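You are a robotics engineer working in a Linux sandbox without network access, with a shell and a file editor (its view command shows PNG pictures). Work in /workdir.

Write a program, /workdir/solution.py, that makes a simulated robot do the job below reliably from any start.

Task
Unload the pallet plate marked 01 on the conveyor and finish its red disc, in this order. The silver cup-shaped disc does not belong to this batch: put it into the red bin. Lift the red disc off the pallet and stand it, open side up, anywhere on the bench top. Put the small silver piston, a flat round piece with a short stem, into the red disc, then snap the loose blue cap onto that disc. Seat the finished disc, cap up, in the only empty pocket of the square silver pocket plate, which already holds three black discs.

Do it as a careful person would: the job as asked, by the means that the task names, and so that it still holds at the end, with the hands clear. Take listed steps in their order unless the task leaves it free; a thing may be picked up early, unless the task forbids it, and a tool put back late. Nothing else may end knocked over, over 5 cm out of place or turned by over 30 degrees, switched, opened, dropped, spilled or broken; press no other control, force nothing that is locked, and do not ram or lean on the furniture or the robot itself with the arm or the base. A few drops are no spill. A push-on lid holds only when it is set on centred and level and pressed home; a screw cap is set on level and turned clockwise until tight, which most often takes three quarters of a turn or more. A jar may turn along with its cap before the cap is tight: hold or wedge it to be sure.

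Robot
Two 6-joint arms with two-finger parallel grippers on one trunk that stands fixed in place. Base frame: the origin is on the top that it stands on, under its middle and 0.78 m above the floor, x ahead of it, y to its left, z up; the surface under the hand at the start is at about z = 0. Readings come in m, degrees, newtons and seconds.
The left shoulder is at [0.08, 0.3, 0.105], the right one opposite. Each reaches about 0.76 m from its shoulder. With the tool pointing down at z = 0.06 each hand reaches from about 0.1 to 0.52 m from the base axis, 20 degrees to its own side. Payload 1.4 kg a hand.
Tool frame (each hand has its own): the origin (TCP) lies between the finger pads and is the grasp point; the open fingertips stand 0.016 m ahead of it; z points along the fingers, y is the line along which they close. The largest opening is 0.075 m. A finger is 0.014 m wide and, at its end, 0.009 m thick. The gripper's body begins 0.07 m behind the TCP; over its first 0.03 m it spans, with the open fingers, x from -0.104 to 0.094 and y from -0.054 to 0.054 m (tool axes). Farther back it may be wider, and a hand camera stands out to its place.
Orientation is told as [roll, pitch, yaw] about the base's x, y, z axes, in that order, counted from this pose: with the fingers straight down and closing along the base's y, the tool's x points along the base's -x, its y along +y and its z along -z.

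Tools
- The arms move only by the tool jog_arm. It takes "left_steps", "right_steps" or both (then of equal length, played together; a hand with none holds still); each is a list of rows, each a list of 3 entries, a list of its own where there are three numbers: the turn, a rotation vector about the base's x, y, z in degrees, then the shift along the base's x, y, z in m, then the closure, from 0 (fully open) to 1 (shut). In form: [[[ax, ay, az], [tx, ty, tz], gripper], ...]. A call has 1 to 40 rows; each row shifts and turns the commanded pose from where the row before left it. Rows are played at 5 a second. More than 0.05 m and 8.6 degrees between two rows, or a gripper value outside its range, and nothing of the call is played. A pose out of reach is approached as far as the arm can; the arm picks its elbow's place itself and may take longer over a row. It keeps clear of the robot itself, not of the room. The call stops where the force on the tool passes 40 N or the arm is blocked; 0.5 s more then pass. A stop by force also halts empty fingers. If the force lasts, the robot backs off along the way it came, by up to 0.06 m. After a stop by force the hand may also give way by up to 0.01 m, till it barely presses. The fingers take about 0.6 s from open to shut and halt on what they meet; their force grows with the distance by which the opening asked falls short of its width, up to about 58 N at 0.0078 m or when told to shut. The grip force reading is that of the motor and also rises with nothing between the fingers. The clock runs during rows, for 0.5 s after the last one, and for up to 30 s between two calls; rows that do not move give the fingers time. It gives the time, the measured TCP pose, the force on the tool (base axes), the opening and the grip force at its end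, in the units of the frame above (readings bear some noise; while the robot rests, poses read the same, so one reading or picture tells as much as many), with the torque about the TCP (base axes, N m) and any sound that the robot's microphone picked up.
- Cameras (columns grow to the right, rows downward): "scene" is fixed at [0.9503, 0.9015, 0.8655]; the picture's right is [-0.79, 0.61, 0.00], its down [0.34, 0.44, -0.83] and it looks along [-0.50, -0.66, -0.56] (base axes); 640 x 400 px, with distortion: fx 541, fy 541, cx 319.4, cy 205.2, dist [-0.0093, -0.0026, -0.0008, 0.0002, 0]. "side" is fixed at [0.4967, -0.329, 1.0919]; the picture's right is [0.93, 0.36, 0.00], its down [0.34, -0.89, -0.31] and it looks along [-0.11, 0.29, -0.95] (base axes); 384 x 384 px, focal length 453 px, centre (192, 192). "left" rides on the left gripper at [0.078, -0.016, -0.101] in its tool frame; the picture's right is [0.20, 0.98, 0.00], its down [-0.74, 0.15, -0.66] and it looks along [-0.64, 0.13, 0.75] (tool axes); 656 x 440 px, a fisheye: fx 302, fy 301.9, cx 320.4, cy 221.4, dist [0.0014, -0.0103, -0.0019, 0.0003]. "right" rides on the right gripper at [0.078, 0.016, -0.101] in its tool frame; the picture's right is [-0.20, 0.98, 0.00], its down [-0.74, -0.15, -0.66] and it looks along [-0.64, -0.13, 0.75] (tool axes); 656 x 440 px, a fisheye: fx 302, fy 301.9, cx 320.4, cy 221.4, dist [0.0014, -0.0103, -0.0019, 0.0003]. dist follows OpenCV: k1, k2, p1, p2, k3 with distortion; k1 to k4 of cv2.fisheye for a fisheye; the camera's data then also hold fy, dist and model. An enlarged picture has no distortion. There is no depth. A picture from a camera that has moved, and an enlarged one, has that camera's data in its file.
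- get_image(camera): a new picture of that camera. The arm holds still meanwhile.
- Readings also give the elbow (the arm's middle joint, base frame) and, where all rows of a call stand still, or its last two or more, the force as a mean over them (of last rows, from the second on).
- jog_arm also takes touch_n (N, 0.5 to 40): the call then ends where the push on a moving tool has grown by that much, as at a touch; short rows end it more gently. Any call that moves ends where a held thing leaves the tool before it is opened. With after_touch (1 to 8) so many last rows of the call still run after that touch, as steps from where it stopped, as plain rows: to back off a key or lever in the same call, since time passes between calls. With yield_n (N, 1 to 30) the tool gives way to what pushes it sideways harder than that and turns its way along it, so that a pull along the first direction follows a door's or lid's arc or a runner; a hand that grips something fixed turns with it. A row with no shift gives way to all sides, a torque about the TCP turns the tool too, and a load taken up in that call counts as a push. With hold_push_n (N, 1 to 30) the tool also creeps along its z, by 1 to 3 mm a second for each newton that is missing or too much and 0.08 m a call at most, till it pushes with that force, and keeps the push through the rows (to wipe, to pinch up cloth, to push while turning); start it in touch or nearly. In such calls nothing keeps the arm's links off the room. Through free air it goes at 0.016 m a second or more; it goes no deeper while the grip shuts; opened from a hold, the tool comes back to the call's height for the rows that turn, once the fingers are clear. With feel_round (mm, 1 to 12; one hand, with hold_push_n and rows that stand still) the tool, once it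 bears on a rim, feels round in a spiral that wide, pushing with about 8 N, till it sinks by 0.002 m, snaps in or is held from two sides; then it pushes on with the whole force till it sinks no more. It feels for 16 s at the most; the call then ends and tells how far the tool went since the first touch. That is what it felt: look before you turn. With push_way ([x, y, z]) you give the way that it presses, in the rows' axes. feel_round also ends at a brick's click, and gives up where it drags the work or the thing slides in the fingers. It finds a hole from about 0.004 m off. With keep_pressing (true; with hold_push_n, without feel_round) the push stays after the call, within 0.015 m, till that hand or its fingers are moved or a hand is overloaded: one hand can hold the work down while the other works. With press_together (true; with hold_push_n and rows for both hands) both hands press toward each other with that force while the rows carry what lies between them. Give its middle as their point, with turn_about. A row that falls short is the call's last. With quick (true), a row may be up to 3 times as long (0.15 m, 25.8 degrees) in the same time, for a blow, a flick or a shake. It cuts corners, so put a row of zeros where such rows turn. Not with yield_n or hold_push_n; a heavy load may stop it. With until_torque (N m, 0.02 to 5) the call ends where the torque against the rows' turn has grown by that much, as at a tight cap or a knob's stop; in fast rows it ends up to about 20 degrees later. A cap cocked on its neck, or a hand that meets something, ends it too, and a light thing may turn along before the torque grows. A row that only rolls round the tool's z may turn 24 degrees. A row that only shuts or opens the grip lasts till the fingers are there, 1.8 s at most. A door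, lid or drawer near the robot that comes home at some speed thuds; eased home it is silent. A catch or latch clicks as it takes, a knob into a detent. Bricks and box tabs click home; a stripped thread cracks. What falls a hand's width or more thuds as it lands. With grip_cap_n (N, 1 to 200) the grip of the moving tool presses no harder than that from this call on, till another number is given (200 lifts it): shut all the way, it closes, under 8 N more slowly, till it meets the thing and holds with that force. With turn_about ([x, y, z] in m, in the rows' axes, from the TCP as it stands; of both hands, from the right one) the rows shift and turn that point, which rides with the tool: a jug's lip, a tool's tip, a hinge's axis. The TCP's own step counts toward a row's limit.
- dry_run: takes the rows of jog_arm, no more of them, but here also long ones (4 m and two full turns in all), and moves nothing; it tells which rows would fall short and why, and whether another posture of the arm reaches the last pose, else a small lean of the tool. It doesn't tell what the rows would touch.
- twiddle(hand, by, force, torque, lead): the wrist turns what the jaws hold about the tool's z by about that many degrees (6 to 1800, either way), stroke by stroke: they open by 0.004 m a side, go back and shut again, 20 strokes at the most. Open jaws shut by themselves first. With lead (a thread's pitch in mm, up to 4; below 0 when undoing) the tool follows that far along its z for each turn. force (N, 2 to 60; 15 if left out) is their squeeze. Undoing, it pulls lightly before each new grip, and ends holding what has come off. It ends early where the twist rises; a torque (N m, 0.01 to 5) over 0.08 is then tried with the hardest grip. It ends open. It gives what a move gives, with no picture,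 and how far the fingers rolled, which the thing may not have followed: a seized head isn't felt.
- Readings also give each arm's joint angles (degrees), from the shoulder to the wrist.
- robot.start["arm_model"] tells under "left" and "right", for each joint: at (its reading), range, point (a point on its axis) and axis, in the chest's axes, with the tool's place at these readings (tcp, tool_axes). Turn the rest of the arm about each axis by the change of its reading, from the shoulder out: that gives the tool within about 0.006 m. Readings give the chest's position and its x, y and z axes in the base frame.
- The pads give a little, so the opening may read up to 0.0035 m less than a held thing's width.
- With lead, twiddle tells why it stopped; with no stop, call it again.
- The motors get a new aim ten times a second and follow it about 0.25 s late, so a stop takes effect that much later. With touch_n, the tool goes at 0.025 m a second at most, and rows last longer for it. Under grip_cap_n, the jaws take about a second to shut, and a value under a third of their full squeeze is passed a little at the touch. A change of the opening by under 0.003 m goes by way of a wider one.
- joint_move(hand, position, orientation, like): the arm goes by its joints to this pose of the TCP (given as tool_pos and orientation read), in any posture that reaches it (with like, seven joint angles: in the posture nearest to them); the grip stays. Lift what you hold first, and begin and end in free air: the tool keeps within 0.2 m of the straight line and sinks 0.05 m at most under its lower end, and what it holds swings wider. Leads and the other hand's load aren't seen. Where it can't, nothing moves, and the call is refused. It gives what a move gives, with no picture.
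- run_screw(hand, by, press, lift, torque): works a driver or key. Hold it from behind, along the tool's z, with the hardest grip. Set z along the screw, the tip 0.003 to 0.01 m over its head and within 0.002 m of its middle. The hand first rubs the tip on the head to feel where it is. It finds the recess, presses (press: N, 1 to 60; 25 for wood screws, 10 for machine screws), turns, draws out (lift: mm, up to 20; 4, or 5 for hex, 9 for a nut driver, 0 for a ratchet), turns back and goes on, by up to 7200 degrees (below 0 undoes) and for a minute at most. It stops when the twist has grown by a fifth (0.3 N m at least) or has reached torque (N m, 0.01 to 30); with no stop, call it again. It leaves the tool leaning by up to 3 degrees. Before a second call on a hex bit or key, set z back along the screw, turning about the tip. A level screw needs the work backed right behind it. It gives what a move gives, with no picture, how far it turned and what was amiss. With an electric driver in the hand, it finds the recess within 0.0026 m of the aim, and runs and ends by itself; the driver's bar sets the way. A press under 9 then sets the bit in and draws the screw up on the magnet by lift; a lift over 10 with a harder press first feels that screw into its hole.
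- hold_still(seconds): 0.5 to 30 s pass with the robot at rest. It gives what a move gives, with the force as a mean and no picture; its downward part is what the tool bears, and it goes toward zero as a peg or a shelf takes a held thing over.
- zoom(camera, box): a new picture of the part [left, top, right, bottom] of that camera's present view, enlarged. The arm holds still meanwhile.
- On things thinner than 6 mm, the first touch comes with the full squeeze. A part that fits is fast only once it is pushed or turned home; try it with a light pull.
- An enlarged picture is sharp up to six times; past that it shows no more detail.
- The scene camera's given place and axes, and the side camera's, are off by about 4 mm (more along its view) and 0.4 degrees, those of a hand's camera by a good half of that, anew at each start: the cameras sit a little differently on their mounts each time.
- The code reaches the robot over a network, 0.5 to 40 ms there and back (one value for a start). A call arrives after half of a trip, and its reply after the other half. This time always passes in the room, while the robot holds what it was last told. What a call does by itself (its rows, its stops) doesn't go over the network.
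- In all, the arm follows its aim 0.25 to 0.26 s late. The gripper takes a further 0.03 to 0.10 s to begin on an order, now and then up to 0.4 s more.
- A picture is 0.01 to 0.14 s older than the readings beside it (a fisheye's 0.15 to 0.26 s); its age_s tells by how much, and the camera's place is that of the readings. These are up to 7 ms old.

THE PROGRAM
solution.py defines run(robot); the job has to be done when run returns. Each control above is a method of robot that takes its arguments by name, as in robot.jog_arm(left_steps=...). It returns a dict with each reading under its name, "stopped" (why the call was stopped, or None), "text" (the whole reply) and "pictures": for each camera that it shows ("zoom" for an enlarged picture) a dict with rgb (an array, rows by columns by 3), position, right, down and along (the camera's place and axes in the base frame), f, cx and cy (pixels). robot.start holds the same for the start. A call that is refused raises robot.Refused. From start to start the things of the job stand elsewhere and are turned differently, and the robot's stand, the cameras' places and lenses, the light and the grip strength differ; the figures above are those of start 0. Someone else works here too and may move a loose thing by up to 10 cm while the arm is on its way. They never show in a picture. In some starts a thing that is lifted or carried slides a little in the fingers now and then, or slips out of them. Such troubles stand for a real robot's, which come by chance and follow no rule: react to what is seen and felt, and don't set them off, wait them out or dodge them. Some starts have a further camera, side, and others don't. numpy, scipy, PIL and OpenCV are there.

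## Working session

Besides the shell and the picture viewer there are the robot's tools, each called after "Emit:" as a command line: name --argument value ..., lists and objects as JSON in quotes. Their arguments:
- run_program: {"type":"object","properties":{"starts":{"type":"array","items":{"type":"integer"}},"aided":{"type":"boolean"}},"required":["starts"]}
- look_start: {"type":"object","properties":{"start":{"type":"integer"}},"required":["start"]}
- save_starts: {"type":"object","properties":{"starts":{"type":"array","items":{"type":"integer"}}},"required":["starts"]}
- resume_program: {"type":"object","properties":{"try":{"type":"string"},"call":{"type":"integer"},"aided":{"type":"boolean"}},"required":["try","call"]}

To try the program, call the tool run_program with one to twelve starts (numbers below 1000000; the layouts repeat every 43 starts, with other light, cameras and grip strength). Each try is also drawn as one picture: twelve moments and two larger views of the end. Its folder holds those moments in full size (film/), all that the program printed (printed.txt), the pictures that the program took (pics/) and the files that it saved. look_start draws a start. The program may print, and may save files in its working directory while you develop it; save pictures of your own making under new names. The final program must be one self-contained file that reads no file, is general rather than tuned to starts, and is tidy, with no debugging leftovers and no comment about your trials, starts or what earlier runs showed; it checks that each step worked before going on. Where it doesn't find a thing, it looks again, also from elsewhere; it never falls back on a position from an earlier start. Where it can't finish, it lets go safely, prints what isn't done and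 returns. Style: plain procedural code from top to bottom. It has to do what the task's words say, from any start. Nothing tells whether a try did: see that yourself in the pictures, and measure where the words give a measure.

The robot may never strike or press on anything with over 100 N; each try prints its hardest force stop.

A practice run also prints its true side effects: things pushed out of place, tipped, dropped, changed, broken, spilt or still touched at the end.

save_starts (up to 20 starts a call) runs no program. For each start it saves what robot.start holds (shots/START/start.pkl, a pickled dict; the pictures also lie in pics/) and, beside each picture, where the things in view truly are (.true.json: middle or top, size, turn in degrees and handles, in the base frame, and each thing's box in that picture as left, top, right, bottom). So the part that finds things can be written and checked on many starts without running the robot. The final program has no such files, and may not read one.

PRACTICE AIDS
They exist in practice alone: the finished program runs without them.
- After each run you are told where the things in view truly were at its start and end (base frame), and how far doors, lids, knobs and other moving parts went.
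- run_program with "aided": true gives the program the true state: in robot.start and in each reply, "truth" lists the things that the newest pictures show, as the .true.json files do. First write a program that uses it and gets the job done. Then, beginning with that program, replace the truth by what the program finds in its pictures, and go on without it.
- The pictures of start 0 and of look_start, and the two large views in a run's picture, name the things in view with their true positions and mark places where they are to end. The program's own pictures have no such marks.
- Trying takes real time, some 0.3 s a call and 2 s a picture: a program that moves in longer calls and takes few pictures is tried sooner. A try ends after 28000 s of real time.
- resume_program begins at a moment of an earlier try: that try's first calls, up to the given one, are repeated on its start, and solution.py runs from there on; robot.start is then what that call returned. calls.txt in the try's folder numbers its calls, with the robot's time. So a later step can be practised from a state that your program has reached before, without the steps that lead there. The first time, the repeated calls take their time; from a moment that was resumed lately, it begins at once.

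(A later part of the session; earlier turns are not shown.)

```bash
cd /workdir; wc -l src/*.py; cat src/p0_head.py src/p1_move.py
```

```text
   46 src/dbg.py
   74 src/p0_head.py
  249 src/p1_move.py
  328 src/p2_see.py
  123 src/p3_spot.py
  172 src/p4_plan.py
  163 src/p5_find.py
  215 src/p6_hand.py
  231 src/p7_steps.py
   48 src/p9_job.py
   12 src/s1.py
 1661 total
"""Unload pallet 01, finish its red disc and seat it in the pocket plate.

The arms' readings are off by some degrees, so every thing is measured with the
camera of the hand that is about to handle it, and every sighting of an upright
thing also refines that arm's joint offsets. Lengths are in m unless a name or a
table says mm.
"""
from types import SimpleNamespace

import cv2
import numpy as np
from scipy import ndimage
from scipy.optimize import least_squares, minimize
from scipy.spatial.transform import Rotation

MM = 1e-3
UP = np.array([0.0, 0.0, 1.0])
FLAT = np.array([1.0, 1.0, 0.0])
STILL = np.zeros(3)
HANDS = ("left", "right")
OUTWARD = {"left": 1, "right": -1}
FULL_OPENING = 0.075
TURNING_JOINTS = [0, 1, 3, 4, 5, 6]
OFFSET_SPREAD = np.array([0.6, 1.2, 1.2, 2.0, 2.0, 1.5])

LENS_ANGLE = 1.07
# Cuts through a finger, generous enough to mask it in pictures: z, front x, back x, thickness (mm).
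FINGER_COVER = [(18, -8, 9, 5), (-12, -32, 9, 11), (-60, -80, 10, 30), (-70, -106, 10, 36)]

# The outline of the shut fingers as their camera sees it, on the tool's plane x = 0: z and half width (mm).
FINGER_OUTLINE = [(-30, 17.5), (-5, 7.2), (25.3, 2.0)]
# The shifts square to its view of them by which a camera may be off its given place.
CAMERA_SHIFTS = MM * np.mgrid[-7:7.1:0.25, -7:7.1:0.25].reshape(2, -1).T @ [[0, 1, 0], [0.85, 0, 0.53]]

CELL = 0.004
CELLS = np.stack(np.meshgrid(np.arange(-0.1, 0.8, CELL), np.arange(-0.9, 0.9, CELL), [0.0], indexing="ij"), -1)[:, :, 0]

PALLET_SEAT = 0.149
PLATE_TOP, POCKET_FLOOR, POCKET_PITCH = 0.015, 0.008, 0.066
BIN_PROFILE, BIN_HALF_WIDTH = [(-0.075, 0), (-0.075, 0.05), (0, 0.05), (0.075, 0.025), (0.075, 0)], 0.05
SEAT_PITCH = 0.126

GRIP_POINT = np.array([0.0, 0.0, 0.011])
# Cuts through a finger: z, front x, thickness (mm).
FINGER_CUTS = [(16, -6, 9), (4, -17, 10), (-12, -31, 11), (-24, -41, 15), (-36, -52, 20), (-48, -70, 25), (-58, -106, 30)]
# The rest of the hand, camera and wrist: x, z, half width (mm).
BODY_CUTS = [(-106, -68, 52), (-106, -92, 52), (-50, -68, 52), (10, -68, 52), (10, -92, 52), (-100, -110, 30),
             (-73, -150, 30), (-130, -170, 30), (45, -100, 25), (77, -110, 34), (92, -94, 34), (104, -110, 34)]
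# The pallet, the conveyor, its control box and its emergency stop, from the middle of the pallet's near seats:
# (ahead, left, up) from and to.
CONVEYOR_BOXES = [((-0.028, -0.09, 0.135), (0.09, 0.09, 0.154)), ((-0.012, -0.14, 0.085), (0.09, 1.0, 0.145)),
                  ((-0.155, 0.32, -0.05), (-0.045, 0.535, 0.062)), ((-0.095, 0.33, 0), (-0.055, 0.372, 0.09))]
LOW_CLUTTER, TALL_CLUTTER = 0.055, 0.09
HOVER = 0.105

# How each part is taken: its width, the opening to come in with, the fingertips' height over its foot,
# the height of what they feel for first (if anything) and the grip force; then, at the seat that it goes to,
# its foot's height over the seat's foot and the degrees by which it is tipped to go in.
DISC_GRIP = SimpleNamespace(width=0.04, opening=0.062, tips=0.011, feel=None, force=25, over=0, tipping=0)
PISTON_GRIP = SimpleNamespace(width=0.0074, opening=0.017, tips=0.0075, feel=0.006, force=50, over=0.02, tipping=21)
CAP_GRIP = SimpleNamespace(width=0.04, opening=0.056, tips=0.002, feel=0.0, force=15, over=0.021, tipping=0)
FINISHED_GRIP = SimpleNamespace(width=0.04, opening=0.056, tips=0.013, feel=None, force=25, over=0.004, tipping=12)

# Round a thing's own place, so much of what the pictures show as not bare is no obstacle.
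CLEARED = {"piston": 0.021, "cap": 0.028, "bin": 0.06, "pocket": 0.06, "red disc": 0.045, "covered disc": 0.045,
           "finished disc": 0.045, "silver disc": 0.045}
LEAST_FIT = {"piston": 0.6, "pocket": 0.6, "silver disc": 0.6, "silver disc on the pallet": 0.6}
ALL_TILTS, MIDDLE_TILTS, SMALL_TILTS = range(5, 56, 5), range(5, 36, 5), range(5, 26, 5)
SOME_RISK, MOST_RISK = 0.6, 1.8
GUARD_FORCE = 14
TRIES = 4
# For each look round: the bearings of the left and the right hand, and their tilt.
SWEEPS = [(-55, -30, 14), (-10, 25, 14), (25, 60, 14), (-5, 50, -8), (-55, -40, -8), (-35, -5, 14), (-80, -65, 14),
          (40, 5, -8), (55, 85, 14)]


# ---------------------------------------------------------------- geometry

def unit(v):
    return v / np.maximum(np.linalg.norm(v, axis=-1, keepdims=True), 1e-12)


def rotation(vector):
    return cv2.Rodrigues(np.asarray(vector, float))[0]


def turn_between(start, end):
    """The rotation vector that takes the axes start to the axes end."""
    return Rotation.from_matrix(end @ start.T).as_rotvec()


def tool_axes(yaw, tilt, roll=0.0):
    """Axes of a hand that faces yaw, its fingers tilted forward from straight down."""
    turn = Rotation.from_euler("xyz", [roll, -tilt, yaw], degrees=True)
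    return turn.as_matrix() @ np.diag([-1.0, 1.0, -1.0])


def heading(yaw):
    return np.array([np.cos(np.radians(yaw)), np.sin(np.radians(yaw)), 0.0])


def bearing(vector):
    return np.degrees(np.arctan2(vector[1], vector[0]))


def apart(a, b):
    """Level distance between two places."""
    return np.linalg.norm((np.asarray(a) - b) * FLAT, axis=-1)


def lean(axis):
    """Degrees between an axis and the vertical."""
    return np.degrees(np.arccos(np.clip(axis[2], -1, 1)))


def across(axis):
    """Two directions square to an axis and to each other."""
    first = unit(np.cross(axis, np.eye(3)[np.abs(axis).argmin()]))
    return first, np.cross(axis, first)


# -------------------------------------------------------------- kinematics

def arm_base(job, hand):
    return np.array(job.arms[hand]["point"][0]) * FLAT


def forward(job, hand, joints):
    """The TCP's place and axes at these joint angles, and each joint's point and axis."""
    arm = job.arms[hand]
    turn, shift, points, axes = np.eye(3), job.chest.copy(), [], []
    for i in TURNING_JOINTS:
        axis, point = unit(np.array(arm["axis"][i])), np.array(arm["point"][i])
        points.append(turn @ point + shift)
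        axes.append(turn @ axis)
        step = rotation(axis * np.radians(joints[i] - arm["at"][i]))
        shift = shift + turn @ (point - step @ point)
        turn = turn @ step
    return turn @ arm["tcp"] + shift, turn @ np.array(arm["tool_axes"]).T, np.array(points), np.array(axes)


def inverse(job, hand, pos, axes):
    """The joint angles that give this pose, near enough, and the degrees they keep from their limits."""
    arm, base = job.arms[hand], arm_base(job, hand)
    points, hinge, finger = np.array(arm["point"]), np.array(arm["axis"][6]), axes[:, 2]
    points[5] = points[6] + hinge * ((points[5] - points[6]) @ hinge)
    wrist = pos + axes @ arm["tool_axes"] @ (points[5] - arm["tcp"]) - job.chest - base
    out, side = heading(bearing(wrist)), heading(bearing(wrist) + 90)
    # In the arm's plane, as complex numbers whose angle grows downward.
    shoulder, upper, fore, last = np.diff([base, *points[[1, 3, 4, 5]]], axis=0) @ (heading(-OUTWARD[hand] * arm["at"][0]) - 1j * UP)
    dip = np.angle(finger @ (out - 1j * UP))
    target = wrist @ (out - 1j * UP) - shoulder - abs(last) * np.exp(1j * dip)
    bend = np.arccos(np.clip((abs(target) ** 2 - abs(upper) ** 2 - abs(fore) ** 2) / (2 * abs(upper * fore)), -1, 1))
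    lift = np.angle(target / (abs(upper) + abs(fore) * np.exp(1j * bend)))
    pitches = np.degrees([lift, bend, dip - lift - bend] - np.angle([upper, fore / upper, last / fore]))
    knuckle = unit(np.cross(finger, side))
    joints = np.array(arm["at"]) * [0, 1, 0, 1, 1, 0, 0] + [0, 0, 0, 0, 0, 90, 0]
    joints[[1, 3, 4]] += pitches
    joints[[0, 5, 6]] += OUTWARD[hand] * np.array([-bearing(wrist), np.degrees(np.arcsin(finger @ side)),
                                                   bearing(np.array([np.cross(knuckle, finger), -knuckle]) @ axes[:, 1])])
    low, high = np.array(arm["range"]).T + job.offset[hand]
    return joints, min(np.minimum(joints - low, high - joints)[TURNING_JOINTS].min(), np.degrees(bend) - 8)


def corrected(job, hand, joints, pos, axes, sign=1):
    """Where a frame that rides on the hand truly is, given where it is read; with sign -1, the other way round."""
    old_pos, old_axes = forward(job, hand, joints)[:2]
    new_pos, new_axes = forward(job, hand, joints + sign * job.offset[hand])[:2]
    turn = new_axes @ old_axes.T
    return new_pos + turn @ (pos - old_pos), turn @ axes


def read_pose(readings, hand):
    roll, pitch, yaw = readings[hand + "_orientation"]
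    return np.array(readings[hand + "_tool_pos"]), tool_axes(yaw, -pitch, roll)


def joint_angles(job, hand):
    return np.array(job.readings[hand + "_joint angles"])


def pose(job, hand):
    return corrected(job, hand, joint_angles(job, hand), *read_pose(job.readings, hand))


def opening(job, hand):
    return job.readings[hand + "_gripper_width"]


# ------------------------------------------------------------------ motion

def play(job, rows, **options):
    """Play the (turn, shift) rows of each hand, with the closure that it was last given."""
    count = max(len(some) for some in rows.values())
    steps = {hand + "_steps": [[np.degrees(turn).tolist(), np.asarray(shift).tolist(), job.closure[hand]]
                               for turn, shift in some + [(STILL, STILL)] * (count - len(some))]
             for hand, some in rows.items()}
    for first in range(0, count, 40):
        reply = job.robot.jog_arm(**{key: some[first:first + 40] for key, some in steps.items()}, **options)
        job.readings.update(reply)
        job.snapped |= "snap" in reply["text"]
        if reply["stopped"]:
            break
    return reply


def shift(job, hand, by, turn=STILL, step=0.02, **options):
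    """Move in a straight line from where the hand stands."""
    count = int(max(1, np.ceil(np.linalg.norm(by) / step), np.ceil(np.degrees(np.linalg.norm(turn)) / 4)))
    return play(job, {hand: [(turn / count, by / count)] * count + [(STILL, STILL)]}, **options)


def as_read(job, hand, pos, axes):
    """What the readings will be when the hand truly is at this pose."""
    return corrected(job, hand, inverse(job, hand, pos, axes)[0], pos, axes, sign=-1)


def swing_rows(job, hand, pos, axes, step, start=None):
    """Rows that take a hand to a pose, in an arc round its arm's base."""
    base = arm_base(job, hand)
    start_pos, start_axes = as_read(job, hand, *start) if start else read_pose(job.readings, hand)
    end_pos, end_axes = as_read(job, hand, pos, axes)
    swing = UP * np.radians(bearing(end_pos - base) - bearing(start_pos - base))
    stretch = rotation(-swing) @ (end_pos - base) - (start_pos - base)
    twist = turn_between(start_axes, rotation(-swing) @ end_axes)
    length = np.hypot(np.linalg.norm(stretch), abs(swing[2]) * max(apart(start_pos, base), apart(end_pos, base)))
    count = int(max(length / step, np.degrees(abs(swing[2]) + np.linalg.norm(twist)) / max(7, 200 * step))) + 1
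    path = [(rotation(swing * t) @ (start_pos - base + stretch * t), rotation(swing * t) @ rotation(twist * t))
            for t in np.linspace(0, 1, count + 1)]
    return [(turn_between(a[1], b[1]), b[0] - a[0]) for a, b in zip(path, path[1:])]


def move(job, hand, pos, axes, step=0.03, **options):
    return play(job, {hand: swing_rows(job, hand, pos, axes, step) + [(STILL, STILL)]}, **options)


def ease(job, hand, pos, axes, step=0.01):
    """Move to a pose close to other things, and tell whether nothing was in the way."""
    return not move(job, hand, pos, axes, step, touch_n=GUARD_FORCE)["stopped"]


def settle(job, hand, pos, axes, tolerance=0.001):
    """Ease to a pose and work off what the soft joints leave over; tells whether nothing was in the way."""
    clear, left = ease(job, hand, pos, axes), np.inf
    for _ in range(5):
        at, facing = pose(job, hand)
        before, left = left, np.linalg.norm((pos - at) * [1, 1, 0.5])
        if not clear or left < tolerance or left > max(0.003, 0.85 * before):
            break
        clear = not shift(job, hand, 0.65 * (pos - at), 0.5 * turn_between(facing, axes), touch_n=GUARD_FORCE)["stopped"]
    return clear and left < 0.003 + tolerance


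def lower(job, hand, by, force=6, step=0.001, clear=0.0):
    """Go straight down until the hand touches something, and tell whether it did.

    The joints' friction can feel like a touch, so a stop on the stretch that should be clear is tried again.
    """
    start, axes = pose(job, hand)
    for more in (0, 2, 4):
        stopped = move(job, hand, start - by * UP, axes, step=step, touch_n=force + more)["stopped"]
        if not stopped or start[2] - pose(job, hand)[0][2] > clear:
            break
    return bool(stopped)


def raise_by(job, hand, by, step=0.006):
    pos, axes = pose(job, hand)
    move(job, hand, pos + by * UP, axes, step=step)


def set_opening(job, hand, width):
    """Give the fingers a new aim; they go there with the hand's next rows."""
    job.closure[hand] = float(np.clip(1 - width / FULL_OPENING, 0, 1))


def station(job, hand, yaw, reach=0.22, height=0.2, tilt=14):
    """A raised pose near the arm's base, facing outward."""
    return arm_base(job, hand) + reach * heading(yaw) + height * UP, tool_axes(yaw, tilt)


def squeeze(job, hand, width, **options):
    """Open or shut the fingers where they are."""
    set_opening(job, hand, width)
    play(job, {hand: [(STILL, STILL)] * 5}, **options)


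def drawn_in(job, hand, pos, axes):
    """A pose near this one from which the arm can swing round clear of everything; loads are carried low."""
    base = arm_base(job, hand)
    height = 0.12 if job.held and job.held.hand == hand else np.clip(pos[2], 0.12, 0.24)
    return base + (pos - base) * FLAT * min(1, 0.28 / apart(pos, base)) + height * UP, axes


def route_rows(job, hand, pos, axes, step=0.03):
    """Rows from where a hand hovers to a raised pose; a long way leads past the arm's base."""
    here = pose(job, hand)
    route = [(pos, axes)]
    if apart(here[0], pos) > 0.16:
        route = [drawn_in(job, hand, *here), drawn_in(job, hand, pos, axes)] + route
    return sum((swing_rows(job, hand, *end, step, start) for start, end in zip([None] + route, route)), []) + [(STILL, STILL)]


def parking(job, hand):
    return station(job, hand, 40 * OUTWARD[hand])


def park(job, hand):
    if np.linalg.norm(pose(job, hand)[0] - parking(job, hand)[0]) > 0.04:
        play(job, {hand: route_rows(job, hand, *parking(job, hand))})


def make_way(job, hand):
    park(job, "left" if hand == "right" else "right")


def travel(job, hand, pos, axes):
    """Take a hand to a raised pose, with the other one out of its way."""
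    job.busy = hand
    make_way(job, hand)
    play(job, {hand: route_rows(job, hand, pos, axes)})
    if np.linalg.norm(pose(job, hand)[0] - pos) > 0.006:
        move(job, hand, pos, axes)
```

```bash
cd /workdir; cat src/p7_steps.py src/p9_job.py
```

```text
# -------------------------------------------------------------------- steps

def discard_silver_disc(job):
    """put the silver disc into the red bin"""
    if not job.pallet and not find_pallet(job) or "bin" not in job.places and not search(job, ["bin"]):
        return False
    hands = [hand for hand in HANDS if apart(job.places["bin"], arm_base(job, hand)) < 0.55] or HANDS
    name = "silver disc on the pallet" if "silver disc on the pallet" in job.places else "silver disc"
    plan = find(job, name, DISC_GRIP, hands)
    if not plan or not take(job, plan, name, DISC_GRIP):
        return False
    hand = plan.hand
    plan = find(job, "bin", DISC_GRIP, [hand], tilts=range(plan.tilt - 20, plan.tilt + 21, 5))
    if not plan or not holding(job):
        return False
    axes = plan.axes[0]
    for _ in range(3):
        middle = job.places["bin"]
        travel(job, hand, hover_over(middle, axes), axes)
        move(job, hand, tcp_over(middle, axes, 0.07), axes, step=0.015)
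        if confirm(job, wide_view(job, hand), "bin", middle) and apart(job.places["bin"], middle) < 0.02:
            break
    else:
        return False
    if not holding(job):
        return False
    lower(job, hand, 0.046, force=6, step=0.004, clear=0.035)
    release(job, 0.004)
    back_out(job, hand)
    return True


def stand_red_disc(job):
    """stand the red disc on the bench"""
    name = "red disc on the pallet" if "red disc on the pallet" in job.places else "red disc"
    plan = find(job, name, DISC_GRIP)
    if plan and name == "red disc":
        return True
    return plan and take(job, plan, name, DISC_GRIP) and put_down(job, ["piston", "cap", "pocket"])


def sunk(job):
    """How far the held part's foot is below the red disc's rim."""
    return job.places["red disc"][2] + 0.025 - held_pose(job)[0][2]


def tip_piston_in(job, axis, error=STILL):
    """Dip the piston's near edge into the bore and level it about that edge, drawing it against the near wall all the while."""
    hand, rim = job.held.hand, job.places["red disc"] + 0.025 * UP + error
    ahead = facing(pose(job, hand)[1])
    side = np.cross(UP, ahead)
    carry_to(job, rim + 0.004 * ahead + 0.0015 * UP, axis)
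    say('hooked', held_pose(job)[0] - rim)
    shift(job, hand, -0.008 * ahead, step=0.001)
    say('drawn', held_pose(job)[0] - rim)
    edge = held_pose(job)[0] - 0.0145 * np.cross(side, axis) - pose(job, hand)[0]
    shift(job, hand, -0.006 * ahead - 0.001 * UP, np.radians(PISTON_GRIP.tipping) * side, step=0.0005,
          turn_about=edge.tolist(), touch_n=GUARD_FORCE)
    say('levelled', held_pose(job)[0] - rim, lean(held_pose(job)[1]))
    down = max(0.001, 0.008 - sunk(job))
    shift(job, hand, -0.4 * down * ahead - down * UP, step=0.001, touch_n=8)
    say('lowered', held_pose(job)[0] - rim, lean(held_pose(job)[1]))


def leave_bore(job, hand):
    """Let the piston slide down. The fingers have little room at the bore, so they leave it shut if they can."""
    job.held = None
    squeeze(job, hand, 0.012)
    squeeze(job, hand, 0)
    say('opened', opening(job, hand))
    if opening(job, hand) > 0.004:
        squeeze(job, hand, 0.012)
    raise_by(job, hand, 0.028)
    back_out(job, hand)


def piston_inside(job):
    """Whether the last close view of the red disc shows its far wall red down to where a grey floor begins."""
    view, foot = job.close, job.places["red disc"]
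    rim = max(redness(view, foot, [17.5], [25], range(0, 360, 20)), redness(view, foot, [20], [8, 12], range(140, 221, 20)))
    wall = redness(view, foot, [15], range(14, 18), range(-30, 31, 10))
    floor = redness(view, foot, [9, 10, 11], [11], [-80, -70, -60, -50, 50, 60, 70, 80])
    say('inside', rim, wall, floor)
    tru('piston', 'disc')
    return floor < 0.45 * rim < wall


def inspect_red_disc(job):
    return find(job, "red disc", PISTON_GRIP, tilts=SMALL_TILTS)


def insert_piston(job):
    """put the piston into the red disc"""
    if "piston" not in job.places or "red disc" not in job.places:
        if not inspect_red_disc(job):
            return False
        if piston_inside(job):
            return True
    if not fetch(job, "piston", PISTON_GRIP, "red disc", MIDDLE_TILTS) or not bring(job, "red disc"):
        return False
    hand, axis = job.held.hand, tipped_axis(job)
    for _ in range(5):
        if not line_up(job, "red disc", 0.048, 0.002, looks=1, axis=axis):
            return False
        tip_piston_in(job, axis)
        if not holding(job):
            return False
        say("tip_piston_in", 'sunk', sunk(job) * 1e3)
        tru('piston', 'disc')
        if sunk(job) > 0.004:
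            leave_bore(job, hand)
            return inspect_red_disc(job) and piston_inside(job)
        raise_by(job, hand, 0.006, step=0.002)
    return False


def set_cap_on(job):
    """Lay the loose cap on the red disc, centred and level, with a first light push."""
    if not fetch(job, "cap", CAP_GRIP, "red disc", SMALL_TILTS) or not bring(job, "red disc"):
        return False
    if not piston_inside(job):
        job.done.remove(insert_piston)
        return False
    if not line_up(job, "red disc", 0.04, 0.002, looks=1):
        return False
    line_up(job, "red disc", 0.028, 0.0006)
    if not holding(job):
        return False
    hand = job.held.hand
    job.snapped = False
    lower(job, hand, 0.012, clear=0.002)
    press(job, hand, 8)
    say('cap sunk', sunk(job) * 1e3, job.snapped)
    tru('piston', 'cap')
    release(job)
    job.places["covered disc"] = job.places.pop("red disc")
    return True


def centre_cap(job, hand, axes):
    """Cap and disc are equally wide, so a light pinch of both from two sides brings the cap to the middle."""
    for twist in (-40, 40):
        turned = rotation(np.radians(twist) * UP) @ axes
        set_opening(job, hand, DISC_GRIP.opening)
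        settle(job, hand, tcp_over(job.places["covered disc"], turned, 0.04), turned, 0.002)
        lower(job, hand, 0.025, force=8, step=0.004, clear=0.02)
        squeeze(job, hand, 0, grip_cap_n=10)
        squeeze(job, hand, DISC_GRIP.opening)
        raise_by(job, hand, 0.035)
        measure(job, hand, "covered disc", job.places["covered disc"])


def press_cap_home(job, hand, axes, force):
    """Push on the middle of the cap with shut fingers."""
    set_opening(job, hand, 0)
    settle(job, hand, tcp_over(job.places["covered disc"] + 0.004 * facing(axes), axes, 0.037), axes, 0.0015)
    lower(job, hand, 0.014, clear=0.004)
    press(job, hand, force)
    say('pressed', job.snapped)
    tru('piston', 'cap')
    raise_by(job, hand, 0.003, step=0.001)
    raise_by(job, hand, 0.03)


def snap_cap(job):
    """snap the loose cap onto the red disc"""
    if "covered disc" not in job.places and "red disc" not in job.places and not search(job, ["covered disc"]):
        return False
    if "red disc" in job.places:
        if not set_cap_on(job):
            return False
        hand = job.busy
        axes = pose(job, hand)[1]
    else:
        plan = find(job, "covered disc", DISC_GRIP, tilts=SMALL_TILTS)
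        if not plan:
            return False
        hand, axes = plan.hand, plan.axes[0]
    for force in (15, 20, 30):
        if job.snapped or measure(job, hand, "covered disc", job.places["covered disc"]) is None:
            break
        view, foot = job.close, job.places["covered disc"]
        if redness(view, foot, [17.5], [25], range(-90, 91, 20)) > 0.5 * redness(view, foot, [20], [8, 12], range(140, 221, 20)):
            job.places["red disc"] = job.places.pop("covered disc")
            return False
        if force > 15 or locate(view, "finished disc", foot, reach=3, depth=0.03).fit < 0.8:
            say('centre cap')
            centre_cap(job, hand, axes)
        press_cap_home(job, hand, axes, force)
    done = job.snapped and measure(job, hand, "finished disc", job.places["covered disc"]) is not None
    tru('piston', 'disc', 'cap')
    back_out(job, hand)
    return done


def tip_disc_in(job, axis):
    """Dip the disc's near edge into the pocket, draw it against the near wall, and slide it down that wall."""
    hand = job.held.hand
    ahead = facing(pose(job, hand)[1])
    carry_to(job, job.places["pocket"] + 0.0045 * ahead + 0.015 * UP, axis)
    lower(job, hand, 0.013, clear=0.004)
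    shift(job, hand, -0.0105 * ahead - 0.001 * UP, step=0.001)
    shift(job, hand, 0.0005 * ahead - 0.008 * UP, step=0.001, touch_n=9)
    shift(job, hand, -0.004 * ahead, step=0.001)
    say('in pocket', held_pose(job)[0] - job.places["pocket"])


def seat_disc(job):
    """seat the finished disc in the empty pocket"""
    if not find(job, "pocket", DISC_GRIP) or not fetch(job, "finished disc", FINISHED_GRIP, "pocket") or not bring(job, "pocket"):
        return False
    hand, axis = job.held.hand, tipped_axis(job)
    if not line_up(job, "pocket", 0.036, 0.003, axis=axis):
        return False
    tip_disc_in(job, axis)
    if not holding(job):
        return False
    (pos, axes), floor = pose(job, hand), job.places["pocket"]
    release(job, 0.004)
    seated = measure(job, hand, "seated disc", floor, reach=8) is not None
    back_out(job, hand)
    seated = seated or measure(job, hand, "seated disc", floor, reach=8) is not None
    tru('piston', 'disc', 'cap')
    if not seated and job.failures.count(seat_disc) < TRIES - 1:
        set_opening(job, hand, FINISHED_GRIP.opening)
        if settle(job, hand, pos + 0.035 * UP, axes, 0.002) and settle(job, hand, pos + 0.003 * UP, axes, 0.002):
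            shut_on(job, hand, "finished disc", floor + 0.005 * UP, FINISHED_GRIP, tilt_of(axes))
        raise_by(job, hand, 0.035)
    return seated


def new_job(robot):
    start = robot.start
    job = SimpleNamespace(
        robot=robot, readings=dict(start), arms=start["arm_model"], chest=np.array(start["chest position"]),
        offset={}, doubt={}, closure={}, mount={}, camera_shift={}, shift_votes={}, lens={}, views=[], places={}, tipped={}, held=None, pallet=None,
        done=[], failures=[], bumps=[], close=None, busy=None, snapped=False)
    for hand in HANDS:
        job.offset[hand], job.doubt[hand], job.closure[hand] = np.zeros(7), np.diag(OFFSET_SPREAD ** 2), 0.0
        pos, axes = read_pose(start, hand)
        eye, facing = camera_pose(start["pictures"][hand])
        job.mount[hand] = (eye - pos) @ axes, axes.T @ facing
        job.camera_shift[hand], job.shift_votes[hand] = STILL, np.zeros(len(CAMERA_SHIFTS))
        job.lens[hand] = make_view(job, hand, start["pictures"][hand])
    return job


def free_hands(job):
    """Set down what is still held, and lift both hands clear."""
    if holding(job):
        put_down(job, ["red disc"])
    if holding(job):
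        lower(job, job.held.hand, held_pose(job)[0][2] + 0.01, step=0.004)
        release(job)
    for hand in HANDS:
        back_out(job, hand)


def run(robot):
    job = new_job(robot)
    search(job, ["red disc on the pallet", "bin", "pocket", "cap", "piston"], least=2)
    steps = [discard_silver_disc, stand_red_disc, insert_piston, snap_cap, seat_disc]
    while len(job.done) < len(steps):
        step = next(step for step in steps if step not in job.done)
        say('=====', step.__name__)
        if step(job):
            job.done.append(step)
            continue
        free_hands(job)
        job.failures.append(step)
        if job.failures.count(step) == TRIES:
            break
    for hand in HANDS:
        park(job, hand)
    for step in steps:
        if step not in job.done:
            print("Not done:", step.__doc__)
```

```bash
cd /workdir; cat dev/x12.py; cat dev/sub.py; cat src/dbg.py; cat build.sh
```

```text
def variant(job, axis, error, kind):
    hand, rim = job.held.hand, job.places["red disc"] + 0.025 * UP + error
    ahead = facing(pose(job, hand)[1])
    side = np.cross(UP, ahead)
    depth = [0, 0.0035, 0.0048][kind]
    carry_to(job, rim + 0.006 * ahead + 0.007 * UP, axis, 0.0008)
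    say('drawn', held_pose(job)[0] - rim)
    zs = []
    for n, (turn, draw) in enumerate([(0, 0), (0, 1), (0, 4), (0, 4), (3, 3), (3, 2), (3, 2), (3, 2), (3, 2), (3, 2), (3, 1)]):
        foot, axis = held_pose(job)
        edge = foot - 0.0145 * np.cross(side, axis)
        zs.append(round(float(edge[2] - rim[2]) * 1e3, 1))
        down = np.clip(0.8 * (edge[2] - rim[2] + depth), -0.002, 0.002 if n else 0.005)
        play(job, {hand: [(np.radians(turn) * side, -MM * draw * ahead - down * UP)]}, turn_about=(edge - pose(job, hand)[0]).tolist())
    say('# stopped in row', str(zs[2:]).replace(' ', ''))
    say('levelled', held_pose(job)[0] - rim, lean(held_pose(job)[1]))
    if sunk(job) < 0.008:
        lower(job, hand, 0.009 - sunk(job))
    say('lowered', held_pose(job)[0] - rim, lean(held_pose(job)[1]))


def run(robot):
    job = new_job(robot)
    search(job, ["red disc on the pallet", "piston", "pocket"], least=2)
    find_pallet(job)
    if not stand_red_disc(job): free_hands(job); stand_red_disc(job)
    for _ in range(2):
        if fetch(job, "piston", PISTON_GRIP, "red disc", MIDDLE_TILTS) and bring(job, "red disc"): break
    else: return
    hand, axis = job.held.hand, tipped_axis(job)
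    ahead = facing(pose(job, hand)[1]); side = np.cross(UP, ahead)
    trials = [(k, a, s) for a, s in ((0, 0), (1.5, 1), (-1.5, -1), (0, 2), (0, 0)) for k in (1, 2)]
    for n, (k, a, s) in enumerate(trials):
        say('--- error', 'V%d' % k, a, s)
        if not line_up(job, "red disc", 0.048, 0.002, looks=1, axis=axis):
            say('line up failed')
            if not holding(job): return
        variant(job, axis, MM * (a * ahead + s * side), k)
        if not holding(job): return
        close_view(job, hand, held_pose(job)[0], 0.04)
        tru('piston', 'disc')
        raise_by(job, hand, 0.03, step=0.003)
        job.places["red disc"] = held_pose(job)[0] * FLAT
def sub(f,a,b):
    f='/workdir/src/'+[n for n in __import__('os').listdir('/workdir/src') if n.startswith(f)][0]
    s=open(f).read(); assert s.count(a)==1,(f,a,s.count(a)); open(f,'w').write(s.replace(a,b))
def func(f,name,new):
    import re
    f='/workdir/src/'+[n for n in __import__('os').listdir('/workdir/src') if n.startswith(f)][0]
    s=open(f).read(); m=re.search(r'^def '+name+r'\(.*?(?=\n\n\n|\Z)',s,re.S|re.M); assert m,name
    open(f,'w').write((s[:m.start()]+new.strip('\n')+s[m.end():]).replace('\n\n\n\n\n\n','\n\n\n').rstrip('\n')+'\n')


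# ---- dev only
import pickle as _pk, time as _time
class _Log:
    def __init__(s,robot): s.r=robot; s.L=[('start',{},_strip(robot.start))]; s.Refused=robot.Refused; s.start=robot.start; s.truth={}; s.note(robot.start)
    def note(s,r):
        for t in r.get('truth') or []:
            s.truth.setdefault(t['name'],[]).append((len(s.L)-1,t))
    def __getattr__(s,n):
        def f(**k):
            t0=_time.time(); r=getattr(s.r,n)(**k); s.L.append((n,k,dict(_strip(r),real=_time.time()-t0))); s.note(r)
            ex=[l for l in (r.get('text') or '').split('\n') if l and not l.startswith(('left_','right_','chest','time_s','left joints','right joints'))] if n not in('zoom','get_image') else []
            if ex and "every row is in reach" not in ex[0]: say('      #',' | '.join(ex)[:260])
            return r
        return f
def _strip(r):
    r=dict(r)
    if r.get('pictures'): r['pictures']={c:{k:v for k,v in p.items() if k!='rgb'} for c,p in r['pictures'].items()}
    return r
_RB=[None]; _EX=[]
def say(*a):
    a=[np.round(x*1e3,1).tolist() if isinstance(x,np.ndarray) else round(float(x),3) if isinstance(x,(float,np.floating)) else x for x in a]
    print(len(_RB[0].L)-1 if _RB[0] else 0,*a,file=open('out.txt','a'))
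def keep(tag,**k): _EX.append((len(_RB[0].L)-1,tag,k))
_run=run
def run(robot):
    rb=_RB[0]=_Log(robot); t=_time.time(); c=_time.process_time()
    try: _run(rb)
    finally:
        say('real',_time.time()-t,'cpu',_time.process_time()-c); _pk.dump((rb.L,_EX),open('log.pkl','wb'))
def _near(name,foot):
    key={'finished':'disc','tipped':'disc','covered':'disc','seated':'disc','red':'disc','silver':'disc','pocket':'silver plate second pocket'}.get(name.split()[0],name); best=None
    L=_RB[0].truth.get(key,[]); L=[t for c,t in L if c==L[-1][0]]
    for t in L:
        p=np.array(t.get('centre',t.get('top')))*1.0
        if 'foot_top_z' in t: p[2]=t['foot_top_z'][0]
        if best is None or np.linalg.norm(p-foot)<np.linalg.norm(best[0]-foot): best=(p,t.get('tilt'))
    return best
def show(view,tag,s,guess,name=None):
    name=name or tag; b=_near(name,s.foot); name=tag if tag in SHAPES else name
    say('   fit',view.hand[0],tag,s.fit,s.foot,'ax',np.degrees(s.axis[:2]).round(1).tolist(),'d',s.foot-guess,*(['err',np.round((s.foot-b[0])*1e3).astype(int).tolist(),b[1]] if b else []))
    keep('fit',name=name,label=tag,fit=s.fit,px=outline(view,SHAPES[name].edges,s.foot,s.axis)[0],guess=(guess-view.eye)@view.axes,foot=(s.foot-view.eye)@view.axes,axis=s.axis@view.axes,up=UP@view.axes,usable=np.packbits(view.usable))
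def tru(*names):
    r=_RB[0].L[-1][2].get('truth') or []
    say('   TRUE',[(t['name'],t['centre'],t['tilt']) for t in r if t['name'] in names and t['centre'][2]<.1 and not(t['name']=='disc' and t['size'][2]<.024)])
cd /workdir; cat src/p?_*.py $1 src/dbg.py > solution.py; python -c "import ast;ast.parse(open('solution.py').read())"; python -m pyflakes solution.py 2>/dev/null | grep -v redefinition
```

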